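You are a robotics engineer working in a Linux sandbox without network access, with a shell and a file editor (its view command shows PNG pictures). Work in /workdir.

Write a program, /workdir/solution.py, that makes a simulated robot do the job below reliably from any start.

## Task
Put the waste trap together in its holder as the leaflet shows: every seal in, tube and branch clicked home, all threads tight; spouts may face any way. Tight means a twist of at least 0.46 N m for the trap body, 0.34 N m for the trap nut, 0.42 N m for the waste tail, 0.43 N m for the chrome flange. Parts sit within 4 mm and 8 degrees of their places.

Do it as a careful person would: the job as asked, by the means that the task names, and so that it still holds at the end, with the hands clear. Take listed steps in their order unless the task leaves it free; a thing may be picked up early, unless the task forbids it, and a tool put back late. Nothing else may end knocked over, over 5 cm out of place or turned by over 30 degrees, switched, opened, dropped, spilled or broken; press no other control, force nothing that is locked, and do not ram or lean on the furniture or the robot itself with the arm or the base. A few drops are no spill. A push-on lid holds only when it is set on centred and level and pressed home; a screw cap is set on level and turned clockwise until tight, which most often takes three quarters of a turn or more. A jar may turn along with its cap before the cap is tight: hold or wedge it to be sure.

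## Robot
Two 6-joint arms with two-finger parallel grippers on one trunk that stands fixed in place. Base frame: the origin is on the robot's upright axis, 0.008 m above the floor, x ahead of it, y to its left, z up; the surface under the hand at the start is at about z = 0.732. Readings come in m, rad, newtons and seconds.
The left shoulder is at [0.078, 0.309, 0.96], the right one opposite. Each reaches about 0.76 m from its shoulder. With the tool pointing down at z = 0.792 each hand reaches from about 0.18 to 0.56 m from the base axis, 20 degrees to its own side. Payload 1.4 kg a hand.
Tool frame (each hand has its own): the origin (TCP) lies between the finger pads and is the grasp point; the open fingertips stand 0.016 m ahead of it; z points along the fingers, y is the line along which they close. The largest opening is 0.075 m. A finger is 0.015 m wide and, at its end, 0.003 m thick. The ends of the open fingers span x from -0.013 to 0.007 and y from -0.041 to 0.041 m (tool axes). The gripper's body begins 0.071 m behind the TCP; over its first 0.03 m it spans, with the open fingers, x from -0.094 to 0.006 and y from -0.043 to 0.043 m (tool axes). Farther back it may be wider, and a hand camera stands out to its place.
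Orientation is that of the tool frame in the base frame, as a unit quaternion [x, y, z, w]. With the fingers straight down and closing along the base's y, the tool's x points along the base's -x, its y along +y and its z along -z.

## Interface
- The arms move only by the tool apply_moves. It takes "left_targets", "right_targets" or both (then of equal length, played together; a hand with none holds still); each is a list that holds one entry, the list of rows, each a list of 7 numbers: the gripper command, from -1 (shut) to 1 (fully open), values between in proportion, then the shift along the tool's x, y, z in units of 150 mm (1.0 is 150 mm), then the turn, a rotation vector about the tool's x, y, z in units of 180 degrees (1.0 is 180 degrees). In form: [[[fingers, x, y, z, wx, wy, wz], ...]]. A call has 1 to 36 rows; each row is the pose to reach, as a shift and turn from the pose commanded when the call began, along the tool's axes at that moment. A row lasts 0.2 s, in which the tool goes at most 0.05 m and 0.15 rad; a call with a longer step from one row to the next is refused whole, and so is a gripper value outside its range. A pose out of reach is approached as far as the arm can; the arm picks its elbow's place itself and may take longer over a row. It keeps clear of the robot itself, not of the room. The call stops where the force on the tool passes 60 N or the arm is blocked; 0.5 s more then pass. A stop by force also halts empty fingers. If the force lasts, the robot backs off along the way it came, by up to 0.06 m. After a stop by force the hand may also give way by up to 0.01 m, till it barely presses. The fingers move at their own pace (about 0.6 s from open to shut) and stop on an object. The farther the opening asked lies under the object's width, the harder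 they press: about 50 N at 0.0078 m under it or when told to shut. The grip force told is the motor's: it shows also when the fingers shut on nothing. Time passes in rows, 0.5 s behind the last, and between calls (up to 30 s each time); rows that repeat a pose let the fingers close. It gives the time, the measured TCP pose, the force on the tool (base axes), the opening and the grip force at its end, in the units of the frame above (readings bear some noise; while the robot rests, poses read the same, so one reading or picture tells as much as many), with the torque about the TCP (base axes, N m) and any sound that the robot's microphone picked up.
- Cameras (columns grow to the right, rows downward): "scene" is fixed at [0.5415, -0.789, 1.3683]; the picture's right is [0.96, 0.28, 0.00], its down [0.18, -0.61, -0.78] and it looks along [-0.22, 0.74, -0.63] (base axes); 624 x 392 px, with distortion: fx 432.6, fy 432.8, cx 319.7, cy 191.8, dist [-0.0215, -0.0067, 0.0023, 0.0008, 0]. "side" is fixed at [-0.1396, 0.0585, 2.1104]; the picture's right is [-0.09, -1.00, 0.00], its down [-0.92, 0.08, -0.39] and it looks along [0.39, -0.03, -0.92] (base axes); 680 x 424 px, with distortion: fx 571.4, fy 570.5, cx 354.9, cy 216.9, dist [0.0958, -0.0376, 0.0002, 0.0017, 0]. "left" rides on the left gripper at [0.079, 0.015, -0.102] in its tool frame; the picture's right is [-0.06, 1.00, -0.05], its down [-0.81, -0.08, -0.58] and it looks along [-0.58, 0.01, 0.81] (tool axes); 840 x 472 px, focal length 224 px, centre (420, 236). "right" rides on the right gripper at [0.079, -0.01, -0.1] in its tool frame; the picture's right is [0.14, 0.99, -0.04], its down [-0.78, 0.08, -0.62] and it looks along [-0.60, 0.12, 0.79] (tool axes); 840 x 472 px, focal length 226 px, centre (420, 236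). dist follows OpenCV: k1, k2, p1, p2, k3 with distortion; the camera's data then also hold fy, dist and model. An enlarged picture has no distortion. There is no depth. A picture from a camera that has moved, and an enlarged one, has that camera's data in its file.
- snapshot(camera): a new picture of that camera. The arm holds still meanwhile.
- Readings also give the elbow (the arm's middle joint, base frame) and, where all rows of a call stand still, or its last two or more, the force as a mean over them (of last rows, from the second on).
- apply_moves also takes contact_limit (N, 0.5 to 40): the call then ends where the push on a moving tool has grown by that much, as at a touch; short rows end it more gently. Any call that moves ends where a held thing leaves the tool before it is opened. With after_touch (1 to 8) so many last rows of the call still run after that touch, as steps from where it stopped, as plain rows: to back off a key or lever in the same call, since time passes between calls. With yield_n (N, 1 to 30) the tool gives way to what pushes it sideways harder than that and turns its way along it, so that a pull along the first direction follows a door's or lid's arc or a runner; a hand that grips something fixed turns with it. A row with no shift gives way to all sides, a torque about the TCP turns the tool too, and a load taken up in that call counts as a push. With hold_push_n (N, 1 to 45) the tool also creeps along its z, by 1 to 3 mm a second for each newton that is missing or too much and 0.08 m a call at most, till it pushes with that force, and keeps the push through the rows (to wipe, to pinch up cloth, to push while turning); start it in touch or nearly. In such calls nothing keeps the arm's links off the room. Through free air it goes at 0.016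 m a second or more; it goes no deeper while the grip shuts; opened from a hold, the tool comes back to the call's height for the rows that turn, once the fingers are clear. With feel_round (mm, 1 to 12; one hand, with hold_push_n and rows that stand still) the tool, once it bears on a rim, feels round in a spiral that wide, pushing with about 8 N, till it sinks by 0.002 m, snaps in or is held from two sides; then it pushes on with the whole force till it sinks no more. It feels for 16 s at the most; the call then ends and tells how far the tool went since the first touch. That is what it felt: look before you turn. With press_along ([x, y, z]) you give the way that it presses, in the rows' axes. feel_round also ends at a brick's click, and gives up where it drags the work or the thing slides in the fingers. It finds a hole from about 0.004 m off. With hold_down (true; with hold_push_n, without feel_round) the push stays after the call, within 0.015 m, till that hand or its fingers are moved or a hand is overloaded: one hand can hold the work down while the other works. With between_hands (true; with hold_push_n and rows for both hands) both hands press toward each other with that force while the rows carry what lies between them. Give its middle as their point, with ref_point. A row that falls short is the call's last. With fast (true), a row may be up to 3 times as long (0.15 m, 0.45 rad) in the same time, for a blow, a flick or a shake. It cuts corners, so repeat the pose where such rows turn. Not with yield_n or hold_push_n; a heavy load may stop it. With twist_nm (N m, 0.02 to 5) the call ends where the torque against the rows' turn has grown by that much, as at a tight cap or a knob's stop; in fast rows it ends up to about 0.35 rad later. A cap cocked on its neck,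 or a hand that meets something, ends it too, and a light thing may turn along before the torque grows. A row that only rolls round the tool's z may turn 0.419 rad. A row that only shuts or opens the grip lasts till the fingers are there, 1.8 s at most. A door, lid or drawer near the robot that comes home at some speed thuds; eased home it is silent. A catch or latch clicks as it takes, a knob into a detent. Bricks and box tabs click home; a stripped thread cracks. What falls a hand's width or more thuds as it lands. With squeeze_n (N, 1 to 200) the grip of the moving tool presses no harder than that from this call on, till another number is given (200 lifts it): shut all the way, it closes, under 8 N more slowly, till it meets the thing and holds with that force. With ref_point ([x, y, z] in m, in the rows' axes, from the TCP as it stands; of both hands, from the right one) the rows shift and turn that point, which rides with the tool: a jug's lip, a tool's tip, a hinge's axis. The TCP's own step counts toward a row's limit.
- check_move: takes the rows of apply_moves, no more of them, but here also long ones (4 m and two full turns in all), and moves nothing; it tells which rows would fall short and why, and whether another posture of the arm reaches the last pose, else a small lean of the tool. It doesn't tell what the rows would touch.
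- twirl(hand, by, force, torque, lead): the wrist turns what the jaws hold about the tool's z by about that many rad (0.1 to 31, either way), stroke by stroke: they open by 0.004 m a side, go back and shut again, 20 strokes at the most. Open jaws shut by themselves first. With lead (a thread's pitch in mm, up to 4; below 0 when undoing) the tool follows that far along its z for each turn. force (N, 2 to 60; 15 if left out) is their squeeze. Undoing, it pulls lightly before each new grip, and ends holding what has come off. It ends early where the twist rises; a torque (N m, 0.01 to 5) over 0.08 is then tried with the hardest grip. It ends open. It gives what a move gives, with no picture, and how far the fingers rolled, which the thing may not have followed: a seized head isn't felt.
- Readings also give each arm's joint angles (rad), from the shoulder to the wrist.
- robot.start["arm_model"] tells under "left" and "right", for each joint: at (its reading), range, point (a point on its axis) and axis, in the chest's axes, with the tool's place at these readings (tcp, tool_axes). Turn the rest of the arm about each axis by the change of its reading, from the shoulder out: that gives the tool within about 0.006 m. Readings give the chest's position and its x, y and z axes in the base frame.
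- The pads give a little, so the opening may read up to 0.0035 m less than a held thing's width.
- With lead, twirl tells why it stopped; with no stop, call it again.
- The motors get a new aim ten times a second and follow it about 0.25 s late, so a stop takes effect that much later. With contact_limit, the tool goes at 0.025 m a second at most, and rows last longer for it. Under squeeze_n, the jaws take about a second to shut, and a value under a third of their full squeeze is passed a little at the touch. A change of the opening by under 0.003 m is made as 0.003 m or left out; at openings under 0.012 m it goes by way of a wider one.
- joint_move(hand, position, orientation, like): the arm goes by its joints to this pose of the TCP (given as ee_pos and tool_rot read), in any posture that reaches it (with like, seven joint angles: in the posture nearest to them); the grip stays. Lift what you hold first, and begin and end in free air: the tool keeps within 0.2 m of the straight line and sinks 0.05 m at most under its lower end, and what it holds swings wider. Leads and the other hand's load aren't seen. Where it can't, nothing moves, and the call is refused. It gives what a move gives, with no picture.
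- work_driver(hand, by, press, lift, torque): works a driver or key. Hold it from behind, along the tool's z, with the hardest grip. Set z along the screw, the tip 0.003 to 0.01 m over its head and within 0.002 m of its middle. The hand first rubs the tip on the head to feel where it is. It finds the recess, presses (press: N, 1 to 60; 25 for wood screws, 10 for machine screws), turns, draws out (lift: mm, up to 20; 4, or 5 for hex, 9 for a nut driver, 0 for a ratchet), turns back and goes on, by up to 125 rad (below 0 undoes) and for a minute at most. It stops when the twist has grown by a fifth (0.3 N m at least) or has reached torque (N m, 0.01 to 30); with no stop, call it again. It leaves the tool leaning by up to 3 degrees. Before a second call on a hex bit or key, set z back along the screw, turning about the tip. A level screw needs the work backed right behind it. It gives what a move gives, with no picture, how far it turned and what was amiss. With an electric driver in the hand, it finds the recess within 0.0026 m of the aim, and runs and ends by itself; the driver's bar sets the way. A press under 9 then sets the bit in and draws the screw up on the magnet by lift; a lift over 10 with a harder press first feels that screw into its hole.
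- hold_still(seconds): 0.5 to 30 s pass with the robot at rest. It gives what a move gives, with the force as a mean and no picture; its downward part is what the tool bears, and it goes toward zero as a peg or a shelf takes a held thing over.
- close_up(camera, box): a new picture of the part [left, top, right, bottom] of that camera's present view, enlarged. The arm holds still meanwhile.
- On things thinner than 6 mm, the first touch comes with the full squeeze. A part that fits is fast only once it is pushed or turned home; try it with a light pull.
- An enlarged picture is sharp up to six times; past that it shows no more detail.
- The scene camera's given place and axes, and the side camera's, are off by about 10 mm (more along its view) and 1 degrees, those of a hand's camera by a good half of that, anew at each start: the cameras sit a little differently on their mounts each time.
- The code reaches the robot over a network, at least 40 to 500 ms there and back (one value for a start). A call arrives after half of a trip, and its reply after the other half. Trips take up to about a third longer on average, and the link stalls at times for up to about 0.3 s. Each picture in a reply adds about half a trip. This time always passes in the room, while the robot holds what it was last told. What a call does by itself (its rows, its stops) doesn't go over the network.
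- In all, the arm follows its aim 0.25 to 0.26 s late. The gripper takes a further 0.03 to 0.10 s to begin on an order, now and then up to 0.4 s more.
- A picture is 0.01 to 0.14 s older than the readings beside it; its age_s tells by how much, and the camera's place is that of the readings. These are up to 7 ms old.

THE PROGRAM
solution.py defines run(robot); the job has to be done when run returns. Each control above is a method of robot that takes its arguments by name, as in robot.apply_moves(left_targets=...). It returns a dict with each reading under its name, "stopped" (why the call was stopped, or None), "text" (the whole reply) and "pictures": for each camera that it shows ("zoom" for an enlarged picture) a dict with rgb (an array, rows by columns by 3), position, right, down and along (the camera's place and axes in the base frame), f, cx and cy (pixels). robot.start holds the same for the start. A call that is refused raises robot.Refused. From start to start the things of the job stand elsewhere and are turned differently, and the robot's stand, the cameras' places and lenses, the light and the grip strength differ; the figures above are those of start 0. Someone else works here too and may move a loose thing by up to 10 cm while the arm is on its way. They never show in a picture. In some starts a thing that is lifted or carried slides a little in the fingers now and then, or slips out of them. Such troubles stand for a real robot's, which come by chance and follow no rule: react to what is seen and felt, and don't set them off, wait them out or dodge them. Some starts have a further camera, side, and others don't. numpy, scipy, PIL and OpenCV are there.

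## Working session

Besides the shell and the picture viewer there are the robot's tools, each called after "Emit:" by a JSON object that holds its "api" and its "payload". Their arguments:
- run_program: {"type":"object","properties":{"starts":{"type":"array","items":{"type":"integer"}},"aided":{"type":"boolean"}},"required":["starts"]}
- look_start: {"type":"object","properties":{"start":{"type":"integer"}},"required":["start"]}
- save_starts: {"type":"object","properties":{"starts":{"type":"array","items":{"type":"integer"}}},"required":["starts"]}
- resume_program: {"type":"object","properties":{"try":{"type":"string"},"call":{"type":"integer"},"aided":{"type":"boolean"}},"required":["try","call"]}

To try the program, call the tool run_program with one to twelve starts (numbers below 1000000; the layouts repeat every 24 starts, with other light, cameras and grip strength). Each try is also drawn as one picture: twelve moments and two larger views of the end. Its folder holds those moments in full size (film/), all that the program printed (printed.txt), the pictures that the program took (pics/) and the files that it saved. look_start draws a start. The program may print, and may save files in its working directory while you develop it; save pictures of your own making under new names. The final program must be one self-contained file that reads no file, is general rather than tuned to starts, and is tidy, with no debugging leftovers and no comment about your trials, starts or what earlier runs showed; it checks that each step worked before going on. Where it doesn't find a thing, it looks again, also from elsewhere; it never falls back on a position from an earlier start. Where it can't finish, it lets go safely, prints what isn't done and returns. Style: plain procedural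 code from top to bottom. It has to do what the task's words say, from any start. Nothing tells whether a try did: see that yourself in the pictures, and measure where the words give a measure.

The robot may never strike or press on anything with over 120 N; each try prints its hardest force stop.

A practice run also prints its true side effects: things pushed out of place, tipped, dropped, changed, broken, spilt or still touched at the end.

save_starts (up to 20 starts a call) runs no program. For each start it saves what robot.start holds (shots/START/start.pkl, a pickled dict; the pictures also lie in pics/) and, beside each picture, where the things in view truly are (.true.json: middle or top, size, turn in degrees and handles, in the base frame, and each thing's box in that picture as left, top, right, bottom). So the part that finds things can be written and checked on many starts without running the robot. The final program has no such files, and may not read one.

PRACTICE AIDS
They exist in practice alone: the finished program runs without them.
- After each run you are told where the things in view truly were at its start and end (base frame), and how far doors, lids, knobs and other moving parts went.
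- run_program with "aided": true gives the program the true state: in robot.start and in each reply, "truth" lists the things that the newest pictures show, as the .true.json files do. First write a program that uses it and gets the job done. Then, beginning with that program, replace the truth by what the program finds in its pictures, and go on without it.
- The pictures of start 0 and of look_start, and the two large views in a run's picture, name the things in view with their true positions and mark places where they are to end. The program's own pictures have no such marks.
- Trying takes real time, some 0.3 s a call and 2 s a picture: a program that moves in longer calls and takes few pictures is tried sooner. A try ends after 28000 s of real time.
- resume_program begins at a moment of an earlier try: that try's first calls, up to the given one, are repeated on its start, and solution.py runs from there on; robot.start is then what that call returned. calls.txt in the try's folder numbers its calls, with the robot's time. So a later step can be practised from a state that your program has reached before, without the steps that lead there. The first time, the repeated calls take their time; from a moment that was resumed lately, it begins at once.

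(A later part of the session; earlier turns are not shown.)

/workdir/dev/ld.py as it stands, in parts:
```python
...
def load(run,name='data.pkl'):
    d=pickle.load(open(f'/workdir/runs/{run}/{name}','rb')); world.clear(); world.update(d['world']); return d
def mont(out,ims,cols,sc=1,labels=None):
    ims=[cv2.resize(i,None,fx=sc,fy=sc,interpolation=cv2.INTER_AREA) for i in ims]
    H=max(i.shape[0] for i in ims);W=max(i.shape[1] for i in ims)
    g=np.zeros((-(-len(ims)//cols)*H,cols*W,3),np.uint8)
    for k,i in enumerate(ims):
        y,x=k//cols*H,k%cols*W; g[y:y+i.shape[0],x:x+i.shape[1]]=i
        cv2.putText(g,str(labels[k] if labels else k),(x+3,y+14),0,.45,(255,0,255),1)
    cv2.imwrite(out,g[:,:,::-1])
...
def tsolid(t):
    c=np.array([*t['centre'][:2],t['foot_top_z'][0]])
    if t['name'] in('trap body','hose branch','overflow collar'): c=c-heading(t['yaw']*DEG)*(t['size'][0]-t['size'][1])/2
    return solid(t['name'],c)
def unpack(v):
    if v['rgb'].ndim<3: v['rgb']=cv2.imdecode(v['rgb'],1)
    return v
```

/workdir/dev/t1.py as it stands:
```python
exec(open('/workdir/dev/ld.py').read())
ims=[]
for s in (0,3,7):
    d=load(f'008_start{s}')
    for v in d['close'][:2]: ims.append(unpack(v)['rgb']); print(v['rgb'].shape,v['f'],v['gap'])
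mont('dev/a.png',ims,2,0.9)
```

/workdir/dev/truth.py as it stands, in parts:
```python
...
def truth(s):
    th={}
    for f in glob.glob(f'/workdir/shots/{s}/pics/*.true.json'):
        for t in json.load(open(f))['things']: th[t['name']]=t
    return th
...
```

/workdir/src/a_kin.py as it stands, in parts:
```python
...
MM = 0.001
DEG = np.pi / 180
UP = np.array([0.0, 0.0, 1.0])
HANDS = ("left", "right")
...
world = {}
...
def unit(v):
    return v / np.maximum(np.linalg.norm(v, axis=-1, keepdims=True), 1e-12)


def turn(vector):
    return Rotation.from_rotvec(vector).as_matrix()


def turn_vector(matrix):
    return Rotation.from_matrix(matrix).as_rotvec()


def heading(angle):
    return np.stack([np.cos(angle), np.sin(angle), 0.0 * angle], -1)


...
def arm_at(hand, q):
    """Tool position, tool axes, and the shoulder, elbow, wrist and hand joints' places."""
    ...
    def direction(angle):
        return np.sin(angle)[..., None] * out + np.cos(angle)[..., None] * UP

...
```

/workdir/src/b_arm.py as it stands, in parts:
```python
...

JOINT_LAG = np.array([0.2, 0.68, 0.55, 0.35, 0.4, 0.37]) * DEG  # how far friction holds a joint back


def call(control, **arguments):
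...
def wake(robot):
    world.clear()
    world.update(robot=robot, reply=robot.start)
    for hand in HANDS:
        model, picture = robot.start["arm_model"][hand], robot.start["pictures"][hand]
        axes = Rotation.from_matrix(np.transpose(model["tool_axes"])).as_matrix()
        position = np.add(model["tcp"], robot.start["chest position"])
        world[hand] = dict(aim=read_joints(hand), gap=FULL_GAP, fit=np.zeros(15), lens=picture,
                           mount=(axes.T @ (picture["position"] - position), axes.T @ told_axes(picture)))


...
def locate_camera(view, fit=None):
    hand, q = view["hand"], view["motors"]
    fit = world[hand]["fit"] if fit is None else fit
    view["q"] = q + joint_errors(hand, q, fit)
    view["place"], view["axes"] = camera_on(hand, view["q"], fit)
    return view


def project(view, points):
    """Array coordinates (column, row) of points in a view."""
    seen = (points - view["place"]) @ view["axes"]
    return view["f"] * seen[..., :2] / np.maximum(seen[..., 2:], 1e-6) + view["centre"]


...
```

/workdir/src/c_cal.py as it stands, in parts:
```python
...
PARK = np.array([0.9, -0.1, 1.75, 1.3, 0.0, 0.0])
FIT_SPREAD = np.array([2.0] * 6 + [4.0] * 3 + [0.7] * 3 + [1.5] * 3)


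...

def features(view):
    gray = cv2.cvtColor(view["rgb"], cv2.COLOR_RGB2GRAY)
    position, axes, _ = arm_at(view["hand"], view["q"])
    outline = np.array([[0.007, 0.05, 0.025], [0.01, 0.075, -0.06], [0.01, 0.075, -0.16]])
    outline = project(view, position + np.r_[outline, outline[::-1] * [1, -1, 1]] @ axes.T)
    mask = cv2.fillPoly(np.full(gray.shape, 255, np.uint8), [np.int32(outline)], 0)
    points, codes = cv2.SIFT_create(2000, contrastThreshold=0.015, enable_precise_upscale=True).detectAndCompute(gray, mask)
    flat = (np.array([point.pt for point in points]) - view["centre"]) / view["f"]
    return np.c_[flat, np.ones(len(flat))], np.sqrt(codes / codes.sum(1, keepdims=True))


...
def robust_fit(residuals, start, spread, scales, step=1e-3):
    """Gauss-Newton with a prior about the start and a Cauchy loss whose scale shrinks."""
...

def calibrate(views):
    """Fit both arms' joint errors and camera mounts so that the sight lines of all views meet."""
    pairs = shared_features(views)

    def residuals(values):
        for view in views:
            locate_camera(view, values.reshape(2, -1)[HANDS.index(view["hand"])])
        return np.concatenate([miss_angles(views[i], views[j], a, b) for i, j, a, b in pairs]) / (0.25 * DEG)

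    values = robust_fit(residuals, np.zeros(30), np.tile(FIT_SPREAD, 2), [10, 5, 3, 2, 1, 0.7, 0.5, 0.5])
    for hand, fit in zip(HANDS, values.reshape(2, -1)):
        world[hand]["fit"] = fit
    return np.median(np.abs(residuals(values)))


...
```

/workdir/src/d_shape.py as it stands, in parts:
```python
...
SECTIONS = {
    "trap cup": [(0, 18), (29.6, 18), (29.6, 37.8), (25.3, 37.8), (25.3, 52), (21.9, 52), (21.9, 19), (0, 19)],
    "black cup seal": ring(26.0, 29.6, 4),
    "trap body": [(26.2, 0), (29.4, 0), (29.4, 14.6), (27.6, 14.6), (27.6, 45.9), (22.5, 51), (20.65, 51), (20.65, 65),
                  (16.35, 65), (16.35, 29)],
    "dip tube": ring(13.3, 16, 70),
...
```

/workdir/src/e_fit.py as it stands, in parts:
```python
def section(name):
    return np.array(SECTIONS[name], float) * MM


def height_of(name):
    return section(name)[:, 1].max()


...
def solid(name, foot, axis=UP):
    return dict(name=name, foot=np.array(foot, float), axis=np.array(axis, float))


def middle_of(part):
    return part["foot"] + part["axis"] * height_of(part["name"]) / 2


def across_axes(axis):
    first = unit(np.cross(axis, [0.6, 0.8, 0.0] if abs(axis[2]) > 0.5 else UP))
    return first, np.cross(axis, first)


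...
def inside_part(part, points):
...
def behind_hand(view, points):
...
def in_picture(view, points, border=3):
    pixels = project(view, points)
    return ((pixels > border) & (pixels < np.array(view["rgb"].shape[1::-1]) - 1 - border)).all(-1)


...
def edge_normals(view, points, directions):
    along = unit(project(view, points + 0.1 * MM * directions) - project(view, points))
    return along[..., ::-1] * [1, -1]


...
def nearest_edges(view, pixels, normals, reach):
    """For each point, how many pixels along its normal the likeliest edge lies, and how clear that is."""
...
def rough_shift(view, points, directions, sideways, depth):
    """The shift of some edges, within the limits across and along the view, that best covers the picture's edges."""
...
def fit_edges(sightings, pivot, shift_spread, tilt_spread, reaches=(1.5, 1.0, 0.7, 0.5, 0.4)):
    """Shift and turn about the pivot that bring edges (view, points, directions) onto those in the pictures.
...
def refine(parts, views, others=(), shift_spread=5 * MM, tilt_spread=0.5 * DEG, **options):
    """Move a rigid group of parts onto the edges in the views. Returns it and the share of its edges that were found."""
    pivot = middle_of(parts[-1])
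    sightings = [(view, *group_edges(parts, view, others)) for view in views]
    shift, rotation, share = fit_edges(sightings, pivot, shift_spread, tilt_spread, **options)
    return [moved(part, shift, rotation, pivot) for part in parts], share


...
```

```bash
cd /workdir; cat > dev/t2.py <<'EOF'
exec(open('/workdir/dev/ld.py').read())
from scipy.optimize import least_squares
V=np.array([(7,17,-25),(7,7.4,-11),(6.5,2,16),(6.5,-.3,16),(-3.5,-.3,16),(-33,0,-15)],float)
def edges(v,V,N=(14,20,2,7,25)):
    p,R,_=arm_at(v['hand'],v['q']); C=V*MM+[0,v['gap']/2,0]
    P=np.concatenate([a+(np.arange(n)[:,None]+.5)/n*(b-a) for a,b,n in zip(C,C[1:],N)]); D=np.concatenate([np.tile(unit(b-a),(n,1)) for a,b,n in zip(C,C[1:],N)])
    P=p+np.r_[P,P*[1,-1,1]]@R.T; D=np.r_[D,D*[1,-1,1]]@R.T
    return P,D
sets=[]
for s in range(12):
    d=load(f'008_start{s}'); c=[unpack(v) for v in d['close']]; sets+=[c[:2],c[2:]]
for it in range(4):
    obs=[];ims=[];sh=[]
    for vs in sets:
        p,R,_=arm_at(vs[0]['hand'],vs[0]['q'])
        r=rough_shift(vs[0],*edges(vs[0],V),.016,.016)
        S=[(v,edges(v,V)[0]+r,edges(v,V)[1]) for v in vs]
        s,ro,ql=fit_edges(S,p,5*MM,.6*DEG); s=s+r; sh.append([*(s@R)*1e3,*(ro@R)/DEG,ql])
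        for v in vs:
            P,D=edges(v,V); P=p+s+(P-p)@turn(ro).T; px=project(v,P); n=edge_normals(v,P,D); m,c=nearest_edges(v,px,n,12 if it==0 else 5)
            obs.append((v,p,s,turn(ro),px+m[:,None]*n,n,c*in_picture(v,P)))
            im=v['rgb'].copy()
            for u in px: cv2.circle(im,(int(u[0]+.5),int(u[1]+.5)),2,(255,0,0),-1)
            ims.append(im)
    V0=V.copy()
    def res(x):
        W=x.reshape(-1,3)
        return np.r_[np.concatenate([((project(v,p+s+(edges(v,W)[0]-p)@M.T)-t)*n).sum(1)*c for v,p,s,M,t,n,c in obs]),(W-V0).ravel()*.5,(W[2:5,2]-16)*30,(W[:2,0]-7)*10]
    V=least_squares(res,V.ravel(),loss='soft_l1').x.reshape(-1,3); print(np.round(V,1).tolist())
sh=np.array(sh); print(np.round(sh,2)); print(sh.mean(0),sh.std(0))
mont('dev/a.png',ims[0:48:5][:6],3,0.55)
EOF
time python3 dev/t2.py
```

```text
[[7.0, -10.0, 9.0], [6.3, 7.8, -11.5], [6.7, 2.3, 16.1], [6.0, -0.2, 16.1], [-5.8, -0.3, 16.0], [-35.3, 0.8, -17.1]]
[[7.0, -10.4, 8.7], [6.0, 7.5, -9.8], [6.6, 2.4, 16.3], [5.5, -0.1, 16.6], [-6.3, -0.2, 16.0], [-33.1, 1.0, -13.9]]
[[7.0, -10.3, 8.1], [6.0, 7.3, -8.6], [6.6, 2.4, 16.3], [5.5, -0.1, 16.5], [-6.4, -0.2, 16.0], [-31.9, 0.9, -12.7]]
[[7.0, -10.1, 7.3], [6.0, 7.1, -7.5], [6.6, 2.4, 16.2], [5.6, -0.1, 16.4], [-6.2, -0.1, 16.0], [-30.9, 0.8, -11.6]]
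[[-4.46 -5.71  1.28  0.21 -0.19 -0.52  0.7 ]
 [ 0.03  1.29  4.89 -0.48 -0.07  0.5   0.7 ]
 [-1.58 -4.39 -1.57 -0.06 -0.03 -0.14  0.72]
 [-1.41 -4.56  7.57  0.35 -0.03 -0.06  0.75]
 [-4.73  0.16  4.74 -0.13  0.05  0.07  0.67]
 [-0.46  4.82  2.02  0.47 -0.32 -0.09  0.65]
 [-0.99 -6.99 -5.23  0.28  0.08 -0.04  0.7 ]
 [ 7.17 -0.84 -6.65 -0.29  0.05  0.48  0.71]
 [ 2.1   0.75 -5.52 -0.14 -0.18 -0.12  0.73]
 [-5.29  1.5  -6.67  0.37  0.06  0.4   0.68]
 [-0.37 -0.62 -4.31 -0.46 -0.16 -0.5   0.71]
 [ 6.48  4.35 -8.34 -0.36  0.12 -0.    0.72]
 [ 8.71 -1.57 -6.82 -0.05  0.09 -0.04  0.66]
 [ 1.62  2.86  9.94 -0.56 -0.08 -0.18  0.72]
 [ 4.95 -1.7  -0.11 -0.29  0.15  0.27  0.71]
 [10.02 -0.92  1.93  0.08  0.22  0.37  0.7 ]
 [-2.05 -7.38  0.27 -0.13 -0.05 -0.07  0.71]
 [-6.46  3.78  6.83  0.17  0.18  0.16  0.71]
 [ 2.53 -0.89 -3.58  0.06  0.01 -0.35  0.7 ]
 [ 4.07  4.55 -9.66 -0.16  0.02 -0.15  0.71]
 [-8.34 -3.31 -1.29  0.07  0.05 -0.25  0.7 ]
 [ 5.79  4.53  7.24  0.26  0.21 -0.54  0.71]
 [-4.13 -0.55  4.1  -0.32 -0.09  0.12  0.73]
 [-7.92 -5.86  2.58 -0.21 -0.14  0.05  0.71]]
[ 0.221 -0.695 -0.266 -0.056 -0.003 -0.026  0.704] [5.115 3.699 5.494 0.283 0.133 0.288 0.02 ]
real	0m9.830s
user	0m13.630s
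sys	0m0.148s
```

View /workdir/dev/a.png

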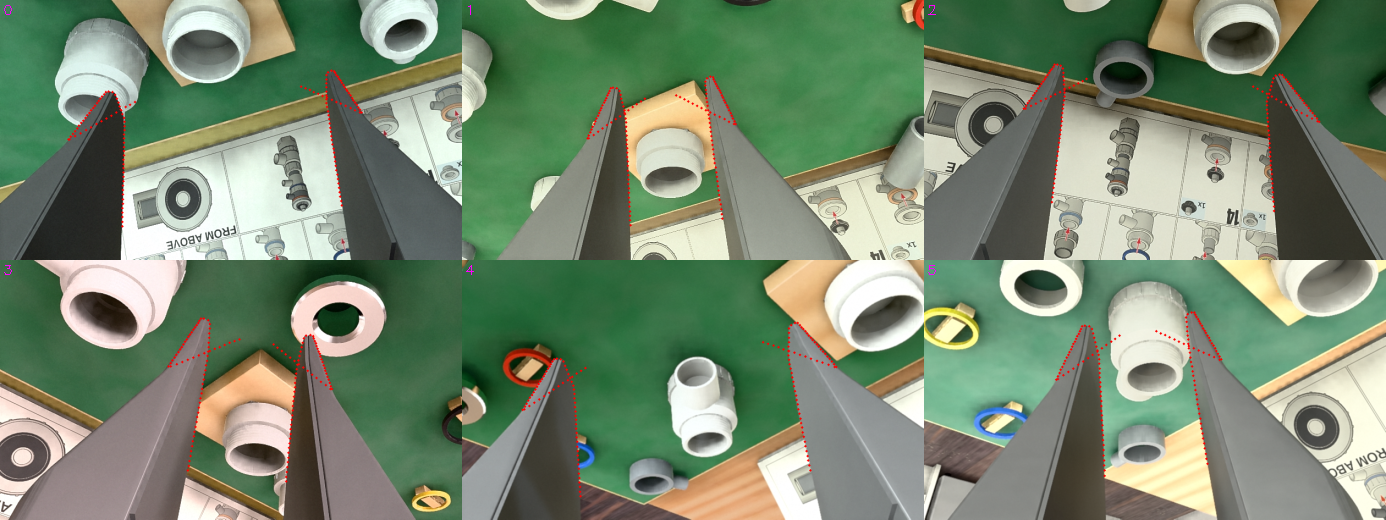

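```bash
cd /workdir; sed -i 's/^V=np.array.*/V=np.array([(7,17,-31),(6.5,7.3,-9),(6.6,2.4,16),(6,-.1,16),(-6.2,-.1,16),(-31,0,-12)],float)/' dev/t2.py; sed -i 's/(W\[:2,0\]-7)\*10\]/(W[:2,0]-6.7)*10,W[5:,1]*10,(W[[0,5],2]-[-30,-12])*10]/' dev/t2.py; python3 dev/t2.py | (head -4; tail -1)
```

```text
[[6.3, 16.6, -30.0], [6.2, 7.5, -9.0], [6.4, 2.4, 17.1], [5.3, -0.0, 18.1], [-6.7, -0.2, 16.4], [-31.9, 0.8, -12.0]]
[[6.4, 16.4, -30.0], [6.0, 7.6, -9.0], [6.4, 2.4, 17.5], [5.1, -0.1, 18.2], [-6.9, -0.2, 16.5], [-32.2, 0.9, -12.0]]
[[6.4, 16.3, -30.0], [6.0, 7.6, -9.0], [6.3, 2.4, 17.7], [5.1, -0.1, 18.1], [-7.1, -0.2, 16.4], [-32.3, 0.9, -12.0]]
[[6.4, 16.2, -30.0], [5.9, 7.6, -9.1], [6.3, 2.4, 17.7], [5.1, -0.1, 18.1], [-7.2, -0.2, 16.3], [-32.3, 0.9, -12.0]]
```

```bash
cd /workdir; git init -q . 2>/dev/null; printf 'runs/\nshots/\npics/\nstart0/\n*.png\n*.pkl\n' > .gitignore; git mv -k src/c_cal.py src/f_cal.py 2>/dev/null; [ -f src/c_cal.py ] && mv src/c_cal.py src/f_cal.py; python3 - <<'EOF'
s=open('src/f_cal.py').read()
s=s.replace('''FIT_SPREAD = np.array([2.0] * 6 + [4.0] * 3 + [0.7] * 3 + [1.5] * 3)
''','''# An arm's fit: six joint offsets (degrees), its camera's shift (mm) and turn (degrees), and the sag of three joints.
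FIT_SPREAD = np.array([2.0] * 6 + [0.3] * 3 + [0.6] * 3 + [1.0] * 3)
FINGER_OUTLINE = np.array([(6.6, 16.3, -31.3), (6.4, 7.6, -10.3), (6.6, 2.4, 16.3), (5.6, 0, 16.5), (-6.3, 0, 15.8),
                           (-31, 0.8, -12)]) * MM
''')
s=s.replace('''def calibrate(views):''','''def finger_edges(hand, q, gap):
    position, axes, _ = arm_at(hand, q)
    sides = np.diff(FINGER_OUTLINE, axis=0)
    counts = np.ceil(np.linalg.norm(sides, axis=1) / (1.4 * MM)).astype(int)
    shares = np.concatenate([(np.arange(count) + 0.5) / count for count in counts])[:, None]
    directions = np.repeat(sides, counts, axis=0)
    points = np.repeat(FINGER_OUTLINE[:-1], counts, axis=0) + shares * directions + [0, gap / 2, 0]
    return position + np.r_[points, points * [1, -1, 1]] @ axes.T, unit(np.r_[directions, directions * [1, -1, 1]]) @ axes.T


def calibrate_mount(view):
    """Find where a camera sits on its hand from the fingers' outline in its picture."""
    hand = view["hand"]
    position, axes, _ = arm_at(hand, view["q"])
    points, directions = finger_edges(hand, view["q"], view["gap"])
    rough = rough_shift(view, points, directions, 22 * MM, 20 * MM)
    shift, _, share = fit_edges([(view, points + rough, directions)], position + rough, 5 * MM, 0.6 * DEG)
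    if share > 0.6:
        world[hand]["fit"][6:9] -= (rough + shift) @ axes / MM
    return share > 0.6


def calibrate(views):''')
s=s.replace("values = robust_fit(residuals, np.zeros(30), np.tile","values = robust_fit(residuals, np.concatenate([world[hand][\"fit\"] for hand in HANDS]), np.tile")
open('src/f_cal.py','w').write(s)
EOF
cat > dev/t3.py <<'EOF'
exec(open('/workdir/dev/ld.py').read())
sys.path.insert(0,'dev'); import truth as TR
out={}
for s in map(int,sys.argv[1:]):
    d=load(f'008_start{s}'); views=[unpack(v) for v in d['views']]; c=[unpack(v) for v in d['close']]
    ok=[calibrate_mount(c[1]),calibrate_mount(c[3])]
    m=calibrate(views); T=TR.truth(s); T.update(d['truth'])
    print(s,ok,'%.2f'%m,np.round(world['left']['fit'],1),np.round(world['right']['fit'],1))
    pickle.dump({h:world[h]['fit'] for h in HANDS},open(f'runs/008_start{s}/fit.pkl','wb'))
EOF
export OMP_NUM_THREADS=1; time (python3 dev/t3.py 0 1 2 3 4 5 & python3 dev/t3.py 6 7 8 9 10 11 ; wait)
```

```text
6 [True, True] 0.24 [-0.5  0.4  0.1 -2.3 -0.7  1.  -8.1  1.6  6.5  0.2 -1.   0.3  0.4  1.2  2.1] [ -0.4   1.4  -0.9  -0.1  -0.9  -2.   -1.   -2.9 -10.6   0.5   0.   -0.5   0.1   2.2   2.3]
7 [True, True] 0.22 [ 1.9 -0.  -0.1  2.6 -1.5 -3.6 -4.8  1.5  0.5 -0.3 -0.  -0.4  1.5  2.   1.5] [-0.3  1.5 -0.   0.2  3.5  0.7 -9.6  1.  -2.4 -0.3 -0.2 -0.6 -0.1  0.6  0.8]
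8 [True, True] 0.30 [-0.   0.4 -0.6 -2.7 -1.4 -1.3  3.3  7.4 -0.4  0.2 -0.3 -0.4  0.2  1.4  1.9] [-0.5  0.9 -1.1 -0.9 -1.8 -1.1  7.3 -4.  -7.7 -0.1 -0.4  0.6 -0.   2.   2.5]
9 [True, True] 0.25 [-0.8  0.3 -0.3 -1.9 -1.1  1.5 -2.2  0.8  3.5  0.  -0.4  0.5 -0.   2.1  2. ] [-0.6  1.9 -2.1  3.2 -2.5  0.8 -3.5 -4.3  9.1  0.3 -0.3 -0.5 -0.3  1.9  2.5]
10 [True, True] 0.26 [-1.1 -0.6 -0.3 -0.7  0.9 -4.4  9.3  3.4  0.5 -0.1 -0.  -0.5  0.6  0.6  0.6] [-1.3  0.3 -1.2  2.4  0.1  2.2 -4.9 -4.4 -7.8 -0.2 -0.7 -0.2  0.3  2.1  2.3]
11 [True, True] 0.23 [ 0.4  0.5  0.5  0.8  2.3 -1.8  4.4  0.5 -4.4  0.4 -0.1  0.1  0.5  1.7  2. ] [ 0.5  1.2 -0.4 -0.5  0.9 -2.5  8.   6.  -2.5  0.4  0.3 -0.6 -0.   2.   1.7]
0 [True, True] 0.28 [-0.4  1.8 -1.6 -1.8  0.6 -1.7  5.2  5.7 -2.1 -0.4 -0.2 -0.2 -0.5  1.6  2.1] [-1.1  1.2 -1.1 -1.   1.3 -0.  -0.2 -1.2 -4.1  0.1 -0.1 -0.1 -0.1  2.9  3.1]
1 [True, True] 0.27 [ 0.8  1.1 -2.3  2.5  0.3 -0.5  1.9  4.3  1.3 -0.   0.   0.2  0.1  1.5  2.2] [ 0.5  1.  -2.   0.5 -0.2 -3.8  1.5  4.7 -7.6 -0.5 -0.  -0.8 -0.3  1.8  2.1]
2 [True, True] 0.24 [ 1.6  1.1 -1.3  1.7 -1.2  2.8  6.   0.4 -6.5 -0.1 -0.4 -0.6  0.4  1.8  2.1] [ 1.5  0.1 -1.2 -1.1 -0.9  3.1  0.2 -4.6 -1.6 -0.2  0.5  0.2  0.4  2.8  2.1]
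3 [True, True] 0.24 [-1.   0.8 -0.5 -1.   1.5 -2.3  1.8  6.9  4.5 -0.6 -0.3  0.1  0.1  1.3  1.2] [-1.3  2.  -1.8  2.1  1.   0.7 -6.5  0.9  6.   0.8  0.1 -0.1  0.2  1.4  1.8]
4 [True, True] 0.30 [-2.3  0.6 -0.5 -3.2 -2.5  0.8 -1.8 -1.   4.9  0.1  0.1  0.6 -0.   1.5  1.5] [-3.   1.6 -0.6  4.2 -1.1 -1.7  6.3 -1.3  5.5  0.2  0.6 -0.7 -0.1  2.   2.5]
5 [True, True] 0.26 [ 0.8 -0.7  0.6 -1.4  0.1 -0.4  1.   0.5  3.8  0.2  0.5  0.2  0.6  1.4  1.8] [ 0.4  1.2 -2.1 -0.5  0.7  0.1 -6.  -4.2  7.7  0.7 -0.4 -0.5 -0.2  2.5  2.5]
real	0m29.863s
user	0m54.986s
sys	0m3.352s
```

```bash
cd /workdir; python3 - <<'EOF'
s=open('src/b_arm.py').read()
s=s.replace("fit=np.zeros(15)","fit=np.r_[np.zeros(12), JOINT_SAG]").replace("holds a joint back\n","holds a joint back\nJOINT_SAG = (0.5, 1.9, 2.1)  # degrees per metre of lever, for shoulder, elbow and wrist\n",1)
open('src/b_arm.py','w').write(s)
s=open('src/f_cal.py').read()
s=s.replace("[0.6] * 3 + [1.0] * 3","[0.6] * 3 + [0.6] * 3")
s=s.replace('''def features(view):
    gray = cv2.cvtColor(view["rgb"], cv2.COLOR_RGB2GRAY)
    position, axes, _ = arm_at(view["hand"], view["q"])
    outline = np.array([[0.007, 0.05, 0.025], [0.01, 0.075, -0.06], [0.01, 0.075, -0.16]])
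    outline = project(view, position + np.r_[outline, outline[::-1] * [1, -1, 1]] @ axes.T)
    mask = cv2.fillPoly(np.full(gray.shape, 255, np.uint8), [np.int32(outline)], 0)
''','''def clear_of_hand(view):
    """A mask of the pixels that do not show the camera's own hand."""
    position, axes, _ = arm_at(view["hand"], view["q"])
    outline = np.array([[0.007, 0.05, 0.025], [0.01, 0.075, -0.06], [0.01, 0.075, -0.14]])
    outline = project(view, position + np.r_[outline, outline[::-1] * [1, -1, 1]] @ axes.T)
    return cv2.fillPoly(np.ones(view["rgb"].shape[:2], np.uint8), [np.int32(outline)], 0)


def features(view):
    gray, mask = cv2.cvtColor(view["rgb"], cv2.COLOR_RGB2GRAY), clear_of_hand(view)
''')
open('src/f_cal.py','w').write(s)
EOF
sed -i "s/    ok=\[calibrate_mount/    for h in HANDS: world[h]['fit'][12:]=JOINT_SAG\n    ok=[calibrate_mount/" dev/t3.py
export OMP_NUM_THREADS=1; (python3 dev/t3.py 0 1 2 3 4 5 & python3 dev/t3.py 6 7 8 9 10 11 ; wait) | cut -c1-22 | tr '\n' ' '
cat > src/g_find.py <<'EOF'


# ---------------------------------------------------------------- finding the board and the parts

CELL = 1.5 * MM
WORK_AREA = np.array([[0.14, -0.58], [0.84, 0.62]])


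def cell_places(area, z=0.0):
    x, y = (np.arange(low, high, CELL, dtype=np.float32) for low, high in area.T)
    return np.stack(np.broadcast_arrays(x[:, None], y, np.float32(z)), -1)


def from_above(view, picture, area, z):
    """A picture laid onto the level plane at height z, as cells of the area (rows along x)."""
    steps = np.array([[0, CELL, 0], [CELL, 0, 0], [*area[0], z] - view["place"]]) @ view["axes"]
    lens = np.array([[view["f"], 0, view["centre"][0]], [0, view["f"], view["centre"][1]], [0, 0, 1]])
    size = [len(np.arange(low, high, CELL)) for low, high in area.T[::-1]]
    return cv2.warpPerspective(picture, lens @ steps.T, size, flags=cv2.INTER_LINEAR | cv2.WARP_INVERSE_MAP,
                               borderMode=cv2.BORDER_REPLICATE)


def view_weights(views, area, z):
    """How much each view counts for each cell: near and steep views count most."""
    weights = []
    for view in views:
        sight = cell_places(area, z) - np.float32(view["place"])
        distance = np.linalg.norm(sight, axis=-1)
        shown = from_above(view, np.pad(clear_of_hand(view)[4:-4, 4:-4], 4), area, z) * (sight @ view["axes"][:, 2] > 0)
        weights.append(shown * (sight[..., 2] / distance) ** 2 * np.minimum(0.25 / distance, 1))
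    return np.float32(weights / (np.sum(weights, axis=0) + 0.05))


def greenness(view):
    red, green, blue = np.moveaxis(cv2.GaussianBlur(np.float32(view["rgb"]), (0, 0), 0.7), -1, 0)
    return np.clip(((green - np.maximum(red, blue)) / (green + 12) - 0.09) / 0.08, 0, 1)


def green_share(views, area, z):
    """For each cell at height z, the share of the views that see the green board behind it."""
    return sum(weight * from_above(view, greenness(view), area, z) for view, weight in zip(views, view_weights(views, area, z)))


def level_edges(views, weights, area, z):
    """The edges on which the views agree at height z, as cosine and sine of their doubled direction."""
    total = 0
    for view, weight in zip(views, weights):
        flat = cv2.GaussianBlur(np.float32(from_above(view, view["rgb"], area, z)), (0, 0), 0.6)
        dx, dy = cv2.Scharr(flat, -1, 0, 1), cv2.Scharr(flat, -1, 1, 0)
        xx, xy, yy = (np.einsum("ijk,ijk->ij", a, b) for a, b in ((dx, dx), (dx, dy), (dy, dy)))
        total = total + np.stack([xx - yy, 2 * xy]) * (weight / (xx + yy + (32 * 14) ** 2))
    return total


def open_rims(name, flipped):
    """Radius, height and visible share of the rims that a standing part shows from above."""
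    corners = section(name)
    ways = heading(np.arange(12) * np.pi / 6) * 0.6 + UP * (-0.8 if flipped else 0.8)
    sight = (corners @ [[1, 0, 0], [0, 0, 1]])[:, None] + np.arange(0.5, 60)[:, None, None, None] * MM * ways
    shares = 1 - inside_part(solid(name, np.zeros(3)), sight).any(0).mean(1)
    return [(radius, height_of(name) - height if flipped else height, share)
            for (radius, height), share in zip(corners, shares) if radius > 5 * MM and share > 0.3]


def standing_scores(views, area, feet, flipped=False):
    """For each (name, height of its lower end), a map of how well its rims fit the edges about each cell."""
    weights, levels, circles, scores = view_weights(views, area, feet[0][1] + 0.03), {}, {}, []
    x, y = np.mgrid[-22:23, -22:23] * CELL
    doubled = 2 * np.arctan2(y, x)
    for name, foot in feet:
        total, mass = 0, 0
        for radius, height, share in open_rims(name, flipped):
            level = round((foot + height) / (3 * MM))
            if level not in levels:
                levels[level] = level_edges(views, weights, area, level * 3 * MM)
            if (level, radius) not in circles:
                band = np.clip(1 - np.abs(np.hypot(x, y) - radius) / CELL, 0, 1)
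                circles[level, radius] = np.float16(sum(cv2.filter2D(edges, -1, band * wave(doubled) / band.sum())
                                                        for edges, wave in zip(levels[level], (np.cos, np.sin))))
            total, mass = total + np.float32(share * radius) * np.float32(circles[level, radius]), mass + share ** 2 * radius
        scores.append(total / np.float32(mass))
    return scores
EOF
cat >> dev/ld.py <<'EOF'
sys.path.insert(0,'/workdir/dev'); import truth as TR, time
def survey_data(s):
    d=load(f'008_start{s}'); f=pickle.load(open(f'/workdir/runs/008_start{s}/fit.pkl','rb'))
    for h in HANDS: world[h]['fit']=f[h]
    T=TR.truth(s); T.update(d['truth'])
    return [locate_camera(unpack(v)) for v in d['views']],T
EOF
cat > dev/t4.py <<'EOF'
exec(open('/workdir/dev/ld.py').read())
ims=[]
for s in (1,9,4):
    views,T=survey_data(s); z=T['trap nut']['foot_top_z'][0]; t=time.time()
    w=view_weights(views,WORK_AREA,z)
    e=level_edges(views,w,WORK_AREA,z+.012); print(time.time()-t)
    im=sum(a[...,None]*from_above(v,v['rgb'],WORK_AREA,z+.008) for v,a in zip(views,w))
    g=green_share(views,WORK_AREA,z+.016)
    ims+=[np.uint8(im),np.uint8(np.dstack([np.clip(np.hypot(*e)*300,0,255),g*200,g*0]))]
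mont('dev/a.png',ims,2,0.9)
EOF
python3 dev/t4.py
```

```text
6 [True, True] 0.25 [- 7 [True, True] 0.20 [  8 [True, True] 0.29 [- 9 [True, True] 0.24 [- 10 [True, True] 0.25 [ 11 [True, True] 0.23 [ 0 [True, True] 0.29 [- 1 [True, True] 0.26 [  2 [True, True] 0.24 [  3 [True, True] 0.23 [- 4 [True, True] 0.30 [- 5 [True, True] 0.26 [  0.3838484287261963
0.37253689765930176
0.4002704620361328
```

View /workdir/dev/a.png

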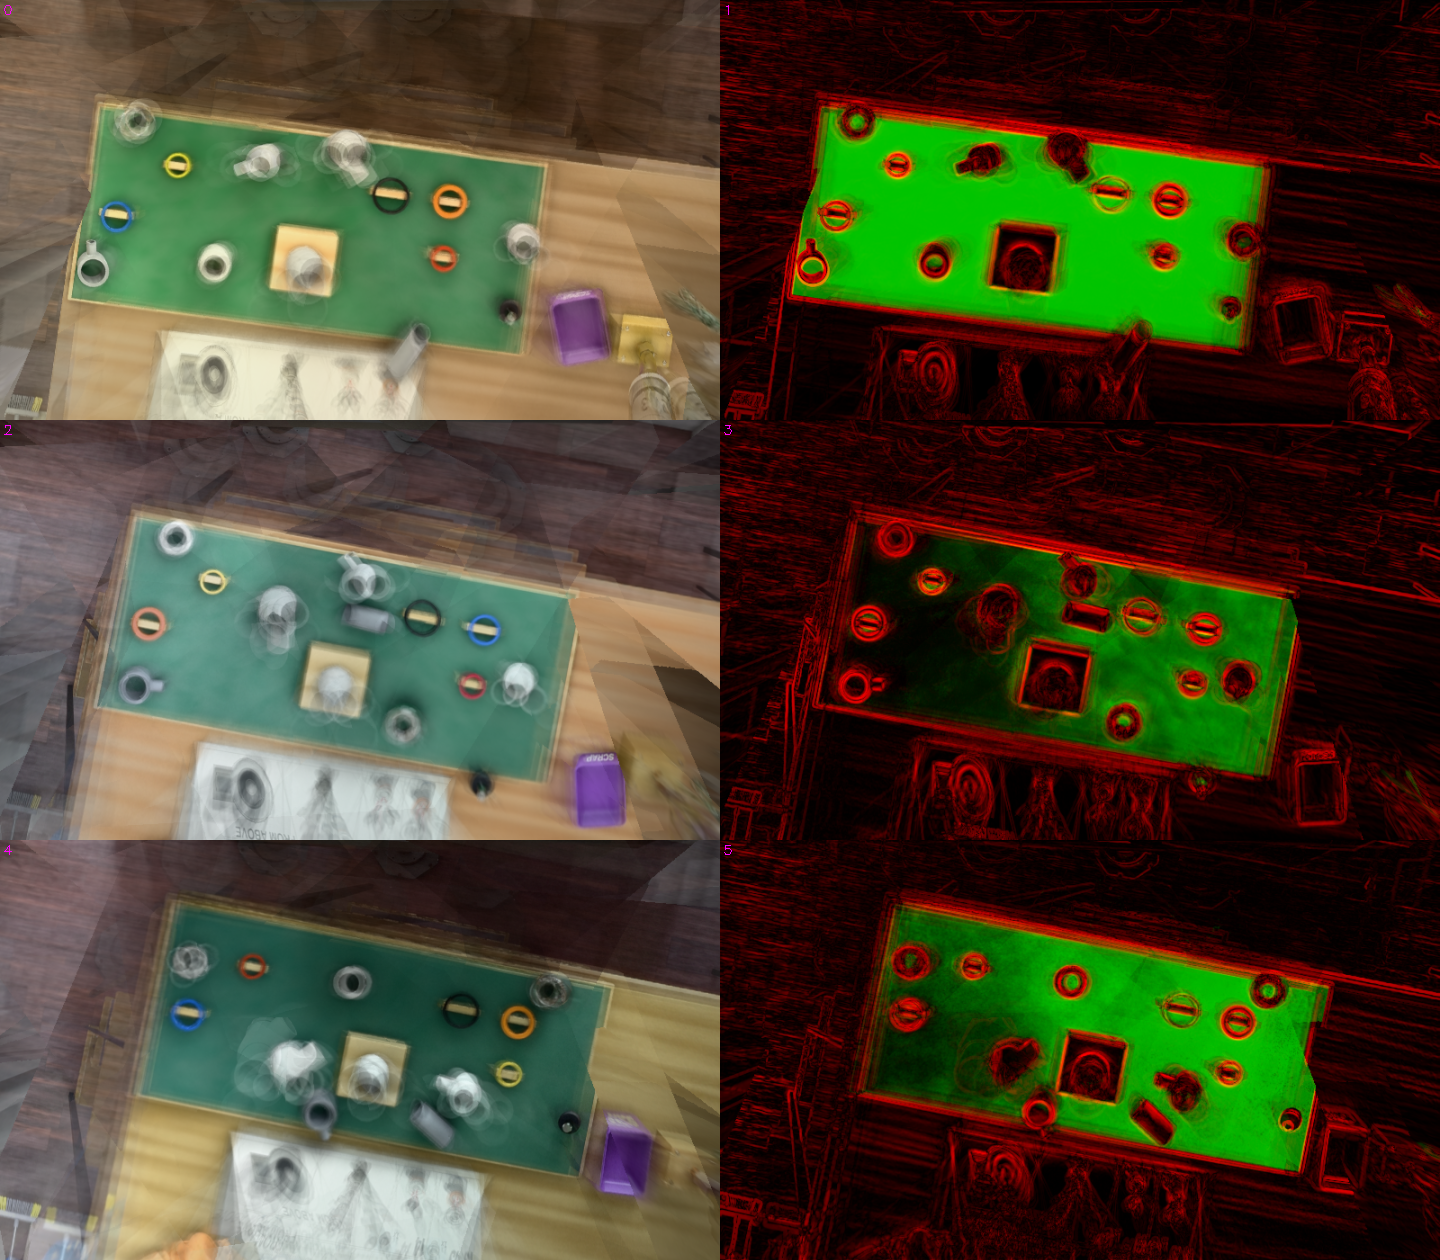

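```bash
cd /workdir; python3 - <<'EOF'
s=open('src/g_find.py').read()
s=s.replace("    return np.clip(((green - np.maximum(red, blue)) / (green + 12) - 0.09) / 0.08, 0, 1)","    return np.clip((np.log((green + 10) / (red + 10)) - 0.24) / 0.12, 0, 1) * (green > 0.85 * blue)")
i=s.index('def standing_scores')
s=s[:i]+'''def standing_scores(views, area, feet, flipped=False):
    """For each (name, height of its lower end), a map of how well its rims fit the edges about each cell."""
    weights, levels = view_weights(views, area, feet[0][1] + 0.03), {}
    x, y = np.mgrid[-22:23, -22:23] * CELL
    for name, foot in feet:
        total, mass = 0, 0
        for radius, height, share in open_rims(name, flipped):
            level = round((foot + height) / (3 * MM))
            if level not in levels:
                levels[level] = level_edges(views, weights, area, level * 3 * MM)
            band = share * np.clip(1 - np.abs(np.hypot(x, y) - radius) / CELL, 0, 1)
            total += sum(cv2.filter2D(edges, -1, band * wave(2 * np.arctan2(y, x))) for edges, wave in zip(levels[level], (np.cos, np.sin)))
            mass += share * band.sum()
        yield total / np.float32(mass)


def peaks(score, area, count):
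    """The places and values of a map's highest local maxima."""
    rows, columns = np.nonzero((score == cv2.dilate(score, np.ones((15, 15)))) & (score > 0))
    best = np.argsort(-score[rows, columns])[:count]
    return [(area[0] + CELL * np.array([rows[i], columns[i]]), score[rows[i], columns[i]]) for i in best]


def board_outline(views, z):
    green = cv2.morphologyEx(np.uint8(green_share(views, WORK_AREA, z) > 0.35), cv2.MORPH_OPEN, np.ones((7, 7)))
    outline = max(cv2.findContours(green, cv2.RETR_EXTERNAL, cv2.CHAIN_APPROX_SIMPLE)[0], key=cv2.contourArea)
    return WORK_AREA[0] + CELL * cv2.boxPoints(cv2.minAreaRect(outline))[:, ::-1]


def find_board(views):
    """The board's middle, axes and height; the height is the one at which the seals on their bars are sharpest."""
    heights = np.arange(0.723, 0.785, 3 * MM)
    corners = board_outline(views, heights.mean())
    area = np.array([corners.min(0) - 0.05, corners.max(0) + 0.05])
    scores = [score.max() for score in standing_scores(views, area, [(name, z + BAR_HEIGHT) for z in heights for name in RINGS])]
    z = heights[ndimage.gaussian_filter1d(np.reshape(scores, (len(heights), -1)).sum(1), 1).argmax()]
    corners = board_outline(views, z)
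    along = unit(np.r_[max(np.diff(corners, axis=0), key=np.linalg.norm), 0])
    along *= np.sign(along[1])
    world["board"] = dict(centre=np.r_[corners.mean(0), z], axes=np.transpose([np.cross(along, UP), along, UP]), area=area)
'''
open('src/g_find.py','w').write(s)
s=open('src/d_shape.py').read()
s+='''
# The seals lie on wooden bars and are told apart by their colours.
RINGS = {"black cup seal": (35, 35, 35), "red pipe seal": (180, 45, 35), "yellow slip ring": (200, 180, 50),
         "blue washer": (35, 90, 190), "orange sink seal": (220, 120, 40)}
BAR_HEIGHT = 8 * MM
# Spouts: height of the centre line, radius, reach from the part's axis.
SPOUTS = {"trap body": (30 * MM, 14 * MM, 52 * MM), "hose branch": (20 * MM, 10 * MM, 48 * MM),
          "overflow collar": (10 * MM, 7.5 * MM, 45 * MM)}
'''
open('src/d_shape.py','w').write(s)
EOF
cat > dev/t4.py <<'EOF'
exec(open('/workdir/dev/ld.py').read())
for s in map(int,sys.argv[1:]):
    views,T=survey_data(s); z=T['trap nut']['foot_top_z'][0]; t=time.time()
    find_board(views); B=world['board']; b=T.get('green work board')
    o='%d z %+.0f'%(s,(B['centre'][2]-z)*1e3)
    if b: o+=' %s yaw %.1f'%(np.round((B['centre']-b['centre'])[:2]*1e3),np.arctan2(*B['axes'][1::-1,0])/DEG-b['yaw']-90)
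    o+=' t %.1f |'%(time.time()-t)
    names=[n for n in SECTIONS if n!='dip tube' and n in T]
    for n,sc in zip(names,standing_scores(views,B['area'],[(n,B['centre'][2]+BAR_HEIGHT*(n in RINGS)) for n in names])):
        pk=peaks(sc,B['area'],6); dd=[np.linalg.norm(p-tsolid(T[n])['foot'][:2]) for p,_ in pk]; k=int(np.argmin(dd))
        o+=' %s:%s,%.0f,%.0f/%.0f'%(n.split()[0 if n in RINGS else -1][:3],k if dd[k]<.015 else 'X',dd[k]*1e3,pk[k][1]*100,pk[int(k==0)][1]*100)
    print(o,'%.1f'%(time.time()-t))
EOF
export OMP_NUM_THREADS=1; (python3 dev/t4.py 0 1 2 3 4 5 & python3 dev/t4.py 6 7 8 9 10 11 ; wait)
```

```text
6 z -8 [-2. -9.] yaw -1.5 t 8.2 | cup:0,6,53/33 bla:1,6,66/78 bod:1,7,42/46 red:0,9,88/78 yel:1,8,78/88 nut:0,5,73/55 bra:0,7,47/36 blu:1,11,73/74 tai:0,9,64/50 col:5,14,41/64 ora:0,8,84/59 fla:0,9,70/53 sto:1,7,52/59 10.5
7 z -3 t 8.0 | bla:3,14,53/77 bod:0,9,51/41 red:X,16,81/84 yel:0,10,84/81 nut:0,12,73/54 bra:X,17,45/51 blu:1,11,72/74 tai:X,18,59/50 col:X,17,38/64 ora:X,15,83/62 fla:0,10,52/47 sto:X,18,46/57 10.3
8 z -4 [ 3. -6.] yaw -0.1 t 8.5 | cup:0,10,65/54 bla:4,8,52/77 bod:0,9,67/47 red:1,7,84/87 yel:0,10,87/84 nut:0,7,81/53 bra:0,5,71/55 blu:0,8,81/71 tai:0,11,75/57 col:3,14,45/66 ora:0,10,80/68 fla:0,7,69/58 sto:X,101,58/56 11.1
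9 z -2 [ -7. -11.] yaw -1.5 t 9.3 | cup:1,13,49/52 bla:2,10,61/70 bod:0,11,53/44 red:1,11,72/85 yel:0,14,85/72 nut:0,11,78/48 bra:0,9,73/40 blu:0,8,78/68 tai:0,10,56/54 col:X,21,57/62 ora:X,15,75/66 fla:1,12,42/49 sto:X,173,50/59 12.3
10 z -1 t 8.3 | bla:3,8,48/75 bod:0,15,44/41 red:0,11,81/79 yel:1,13,79/81 nut:0,8,76/54 bra:0,12,53/46 blu:0,11,77/67 tai:0,11,70/58 col:X,17,47/65 ora:X,15,77/66 fla:0,12,66/57 sto:4,10,46/55 10.8
11 z -11 [-12.   9.] yaw 1.1 t 9.6 | cup:0,14,50/41 bla:1,11,60/69 bod:0,10,55/32 red:1,8,79/87 yel:0,15,87/79 nut:0,10,63/45 bra:X,15,60/38 blu:0,13,82/64 tai:X,20,37/44 col:X,142,45/57 ora:1,10,68/70 fla:0,5,77/42 sto:2,12,50/59 12.3
0 z -5 [ 4. -3.] yaw -0.5 t 9.0 | cup:0,6,63/45 bla:3,7,54/84 bod:0,4,49/46 red:1,7,84/90 yel:0,2,90/84 nut:0,3,77/50 bra:0,4,52/47 blu:0,2,84/78 tai:0,8,63/49 col:1,3,63/65 ora:0,7,86/74 fla:0,3,64/51 sto:5,7,39/58 11.7
1 z -3 [-4.  4.] yaw 0.5 t 8.2 | cup:1,4,52/54 bla:1,5,59/80 bod:0,3,70/42 red:1,8,77/91 yel:0,1,91/77 nut:0,1,64/55 bra:0,3,65/52 blu:0,3,86/71 tai:0,9,63/50 col:0,3,69/59 ora:0,6,82/75 fla:0,2,64/45 sto:X,140,51/64 10.7
2 z -1 [-7.  6.] yaw 0.4 t 9.2 | cup:0,8,66/57 bla:X,69,46/82 bod:0,9,62/47 red:1,8,87/95 yel:0,9,95/87 nut:0,11,78/57 bra:2,12,50/58 blu:0,9,83/82 tai:0,8,70/49 col:X,15,48/64 ora:0,8,87/67 fla:0,6,69/51 sto:X,50,62/61 12.0
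3 z -10 [-3. -5.] yaw -0.8 t 9.2 | cup:0,6,59/40 bla:3,6,49/82 bod:0,6,51/46 red:1,6,75/84 yel:0,5,84/75 nut:0,7,80/53 bra:0,7,55/41 blu:0,4,84/72 tai:0,6,61/56 col:2,10,57/67 ora:0,10,87/75 fla:0,5,66/62 sto:2,5,52/57 12.0
4 z -3 [ -4. -26.] yaw -3.3 t 9.1 | cup:X,28,66/41 bla:X,23,41/76 bod:X,29,40/39 red:X,21,73/79 yel:X,28,79/73 nut:X,20,70/51 bra:X,26,54/48 blu:X,31,70/69 tai:X,25,69/55 col:X,33,41/63 ora:X,25,81/65 fla:X,26,44/51 sto:X,35,40/53 11.9
5 z -1 [-3.  2.] yaw 0.5 t 8.8 | cup:0,6,66/42 bla:5,3,41/84 bod:1,6,42/46 red:1,5,81/83 yel:0,4,83/81 nut:0,3,81/54 bra:3,4,31/45 blu:1,6,77/78 tai:2,8,49/56 col:2,5,50/68 ora:0,3,85/68 fla:0,7,79/63 sto:X,156,57/53 11.1
```

```bash
cd /workdir; cat >> src/g_find.py <<'EOF'


def best_views(views, point, count):
    def worth(view):
        sight = view["place"] - point
        return sight[2] / (sight @ sight)

    showing = [view for view in views if in_picture(view, point, 20) and not behind_hand(view, point[None])[0]]
    return sorted(showing, key=worth, reverse=True)[:count]


def colours_at(view, points):
    column, row = np.clip(np.round(project(view, points)), 0, np.array(view["rgb"].shape[1::-1]) - 1).astype(int).T
    return view["rgb"][row.T, column.T]


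def tint(colours):
    """Red against green, blue against green, and brightness, all as logarithms."""
    red, green, blue = np.moveaxis(np.log(colours + 10.0), -1, 0)
    return np.stack([red - green, blue - green, green], -1)


def part_tint(part, views):
    """The tint of a part's surface where the views show it."""
    corners, (first, second) = section(part["name"]), across_axes(part["axis"])
    angles = np.arange(24)[:, None, None] * np.pi / 12
    middles = (corners + np.roll(corners, 2, axis=0)) / 2
    points = part["foot"] + (middles[:, :1] * (np.cos(angles) * first + np.sin(angles) * second) + middles[:, 1:] * part["axis"])
    points = points[inside_part(part, points)]
    return np.median(np.concatenate([tint(colours_at(view, points)) for view in views]), axis=0)
EOF
cat >> dev/ld.py <<'EOF'
def rigid(A,B,scale=False):
    a,b=A.mean(0),B.mean(0); U,S,Vt=np.linalg.svd((B-b).T@(A-a)); D=np.eye(len(a)); D[-1,-1]=np.linalg.det(U@Vt); R=U@D@Vt
    k=(S*np.diag(D)).sum()/((A-a)**2).sum() if scale else 1
    return k*R,b-k*R@a
EOF
cat > dev/t5.py <<'EOF'
exec(open('/workdir/dev/ld.py').read())
for s in map(int,sys.argv[1:]):
    views,T=survey_data(s); find_board(views); B=world['board']; z=B['centre'][2]
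    nm=['trap nut','blue washer','orange sink seal','red pipe seal','yellow slip ring']; A=[];P=[]
    for n,sc in zip(nm,standing_scores(views,B['area'],[(n,z+BAR_HEIGHT*(n in RINGS)) for n in nm])):
        a=tsolid(T[n])['foot'][:2]; A.append(a); P.append(min([p for p,_ in peaks(sc,B['area'],4)],key=lambda p:np.linalg.norm(p-a)))
    R,t=rigid(np.array(A),np.array(P)); res={}
    for n in SECTIONS:
        if n not in T: continue
        f=tsolid(T[n])['foot']; p=solid(n,[*(R@f[:2]+t),z+BAR_HEIGHT*(n in RINGS)]); vs=best_views(views,middle_of(p),5)
        if n=='dip tube': res[n]=(f,p,0,np.zeros(3)); continue
        (p,),q=refine([p],vs,reaches=(3,2,1.5,1,1)); res[n]=(f,p,q,part_tint(p,vs))
    ok=[n for n in res if res[n][2]>.45]; A=np.array([res[n][0] for n in ok]); P=np.array([res[n][1]['foot'] for n in ok]); R,t=rigid(A,P,True); k=np.linalg.det(R)**(1/3)
    print(s,'scale %.3f'%k,'rot',np.round(turn_vector(R/k)/DEG,1),'rms',np.round((A@R.T+t-P).std(0)*1e3,1),'share',' '.join('%.0f'%(100*r[2]) for r in res.values()))
    pickle.dump((B,res),open(f'runs/008_start{s}/ref.pkl','wb'))
EOF
export OMP_NUM_THREADS=1; (python3 dev/t5.py 0 1 2 3 4 5 & python3 dev/t5.py 6 7 8 9 10 11 ; wait); python3 - <<'EOF'
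exec(open('/workdir/dev/ld.py').read())
R=[pickle.load(open(f'runs/008_start{s}/ref.pkl','rb'))[1] for s in range(12)]
for n in SECTIONS:
    X=np.array([r[n][3] for r in R if n in r]); print(n,np.round(np.median(X,0),2),np.round(X.min(0),2),np.round(X.max(0),2))
EOF
```

```text
6 scale 1.003 rot [ 0.1  1.2 -1. ] rms [0.8 1.2 1.1] share 19 42 34 0 46 48 49 56 48 39 35 48 42 47
0 scale 1.000 rot [-0.1  0.8 -0.6] rms [0.2 0.4 0.6] share 35 46 29 0 50 50 40 42 48 63 52 57 38 28
1 scale 1.003 rot [-0.5  1.   0.4] rms [0.6 0.5 0.6] share 42 56 56 0 40 56 40 51 55 35 49 49 48 27
2 scale 0.998 rot [-0.2  0.9  1. ] rms [0.3 0.7 0.8] share 42 39 38 0 49 62 44 51 52 52 22 50 41 42
3 scale 1.002 rot [-0.   1.3 -0.8] rms [1.1 0.3 0.8] share 49 37 35 0 41 53 40 56 50 55 46 49 36 50
4 scale 1.039 rot [  8.4 -14.7  -2.7] rms [0. 0. 0.] share 32 33 19 0 36 48 43 52 39 43 19 37 31 19
5 scale 1.000 rot [-0.1  0.5  0.4] rms [0.3 0.7 0.2] share 38 34 30 0 40 48 34 35 45 50 50 47 35 15<string>:34: RuntimeWarning: invalid value encountered in scalar divide
numpy/linalg/_linalg.py:2431: RuntimeWarning: invalid value encountered in det
  r = _umath_linalg.det(a, signature=signature)
Traceback (most recent call last):
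  File "/workdir/dev/t5.py", line 14, in <module>
    print(s,'scale %.3f'%k,'rot',np.round(turn_vector(R/k)/DEG,1),'rms',np.round((A@R.T+t-P).std(0)*1e3,1),'share',' '.join('%.0f'%(100*r[2]) for r in res.values()))
                                          ~~~~~~~~~~~^^^^^
  File "/workdir/src/a_kin.py", line 34, in turn_vector
    return Rotation.from_matrix(matrix).as_rotvec()
           ~~~~~~~~~~~~~~~~~~~~^^^^^^^^
  File "scipy/spatial/transform/_rotation.pyx", line 1159, in scipy.spatial.transform._rotation.Rotation.from_matrix
numpy.linalg.LinAlgError: SVD did not converge
Traceback (most recent call last):
  File "<stdin>", line 2, in <module>
FileNotFoundError: [Errno 2] No such file or directory: 'runs/008_start7/ref.pkl'
```

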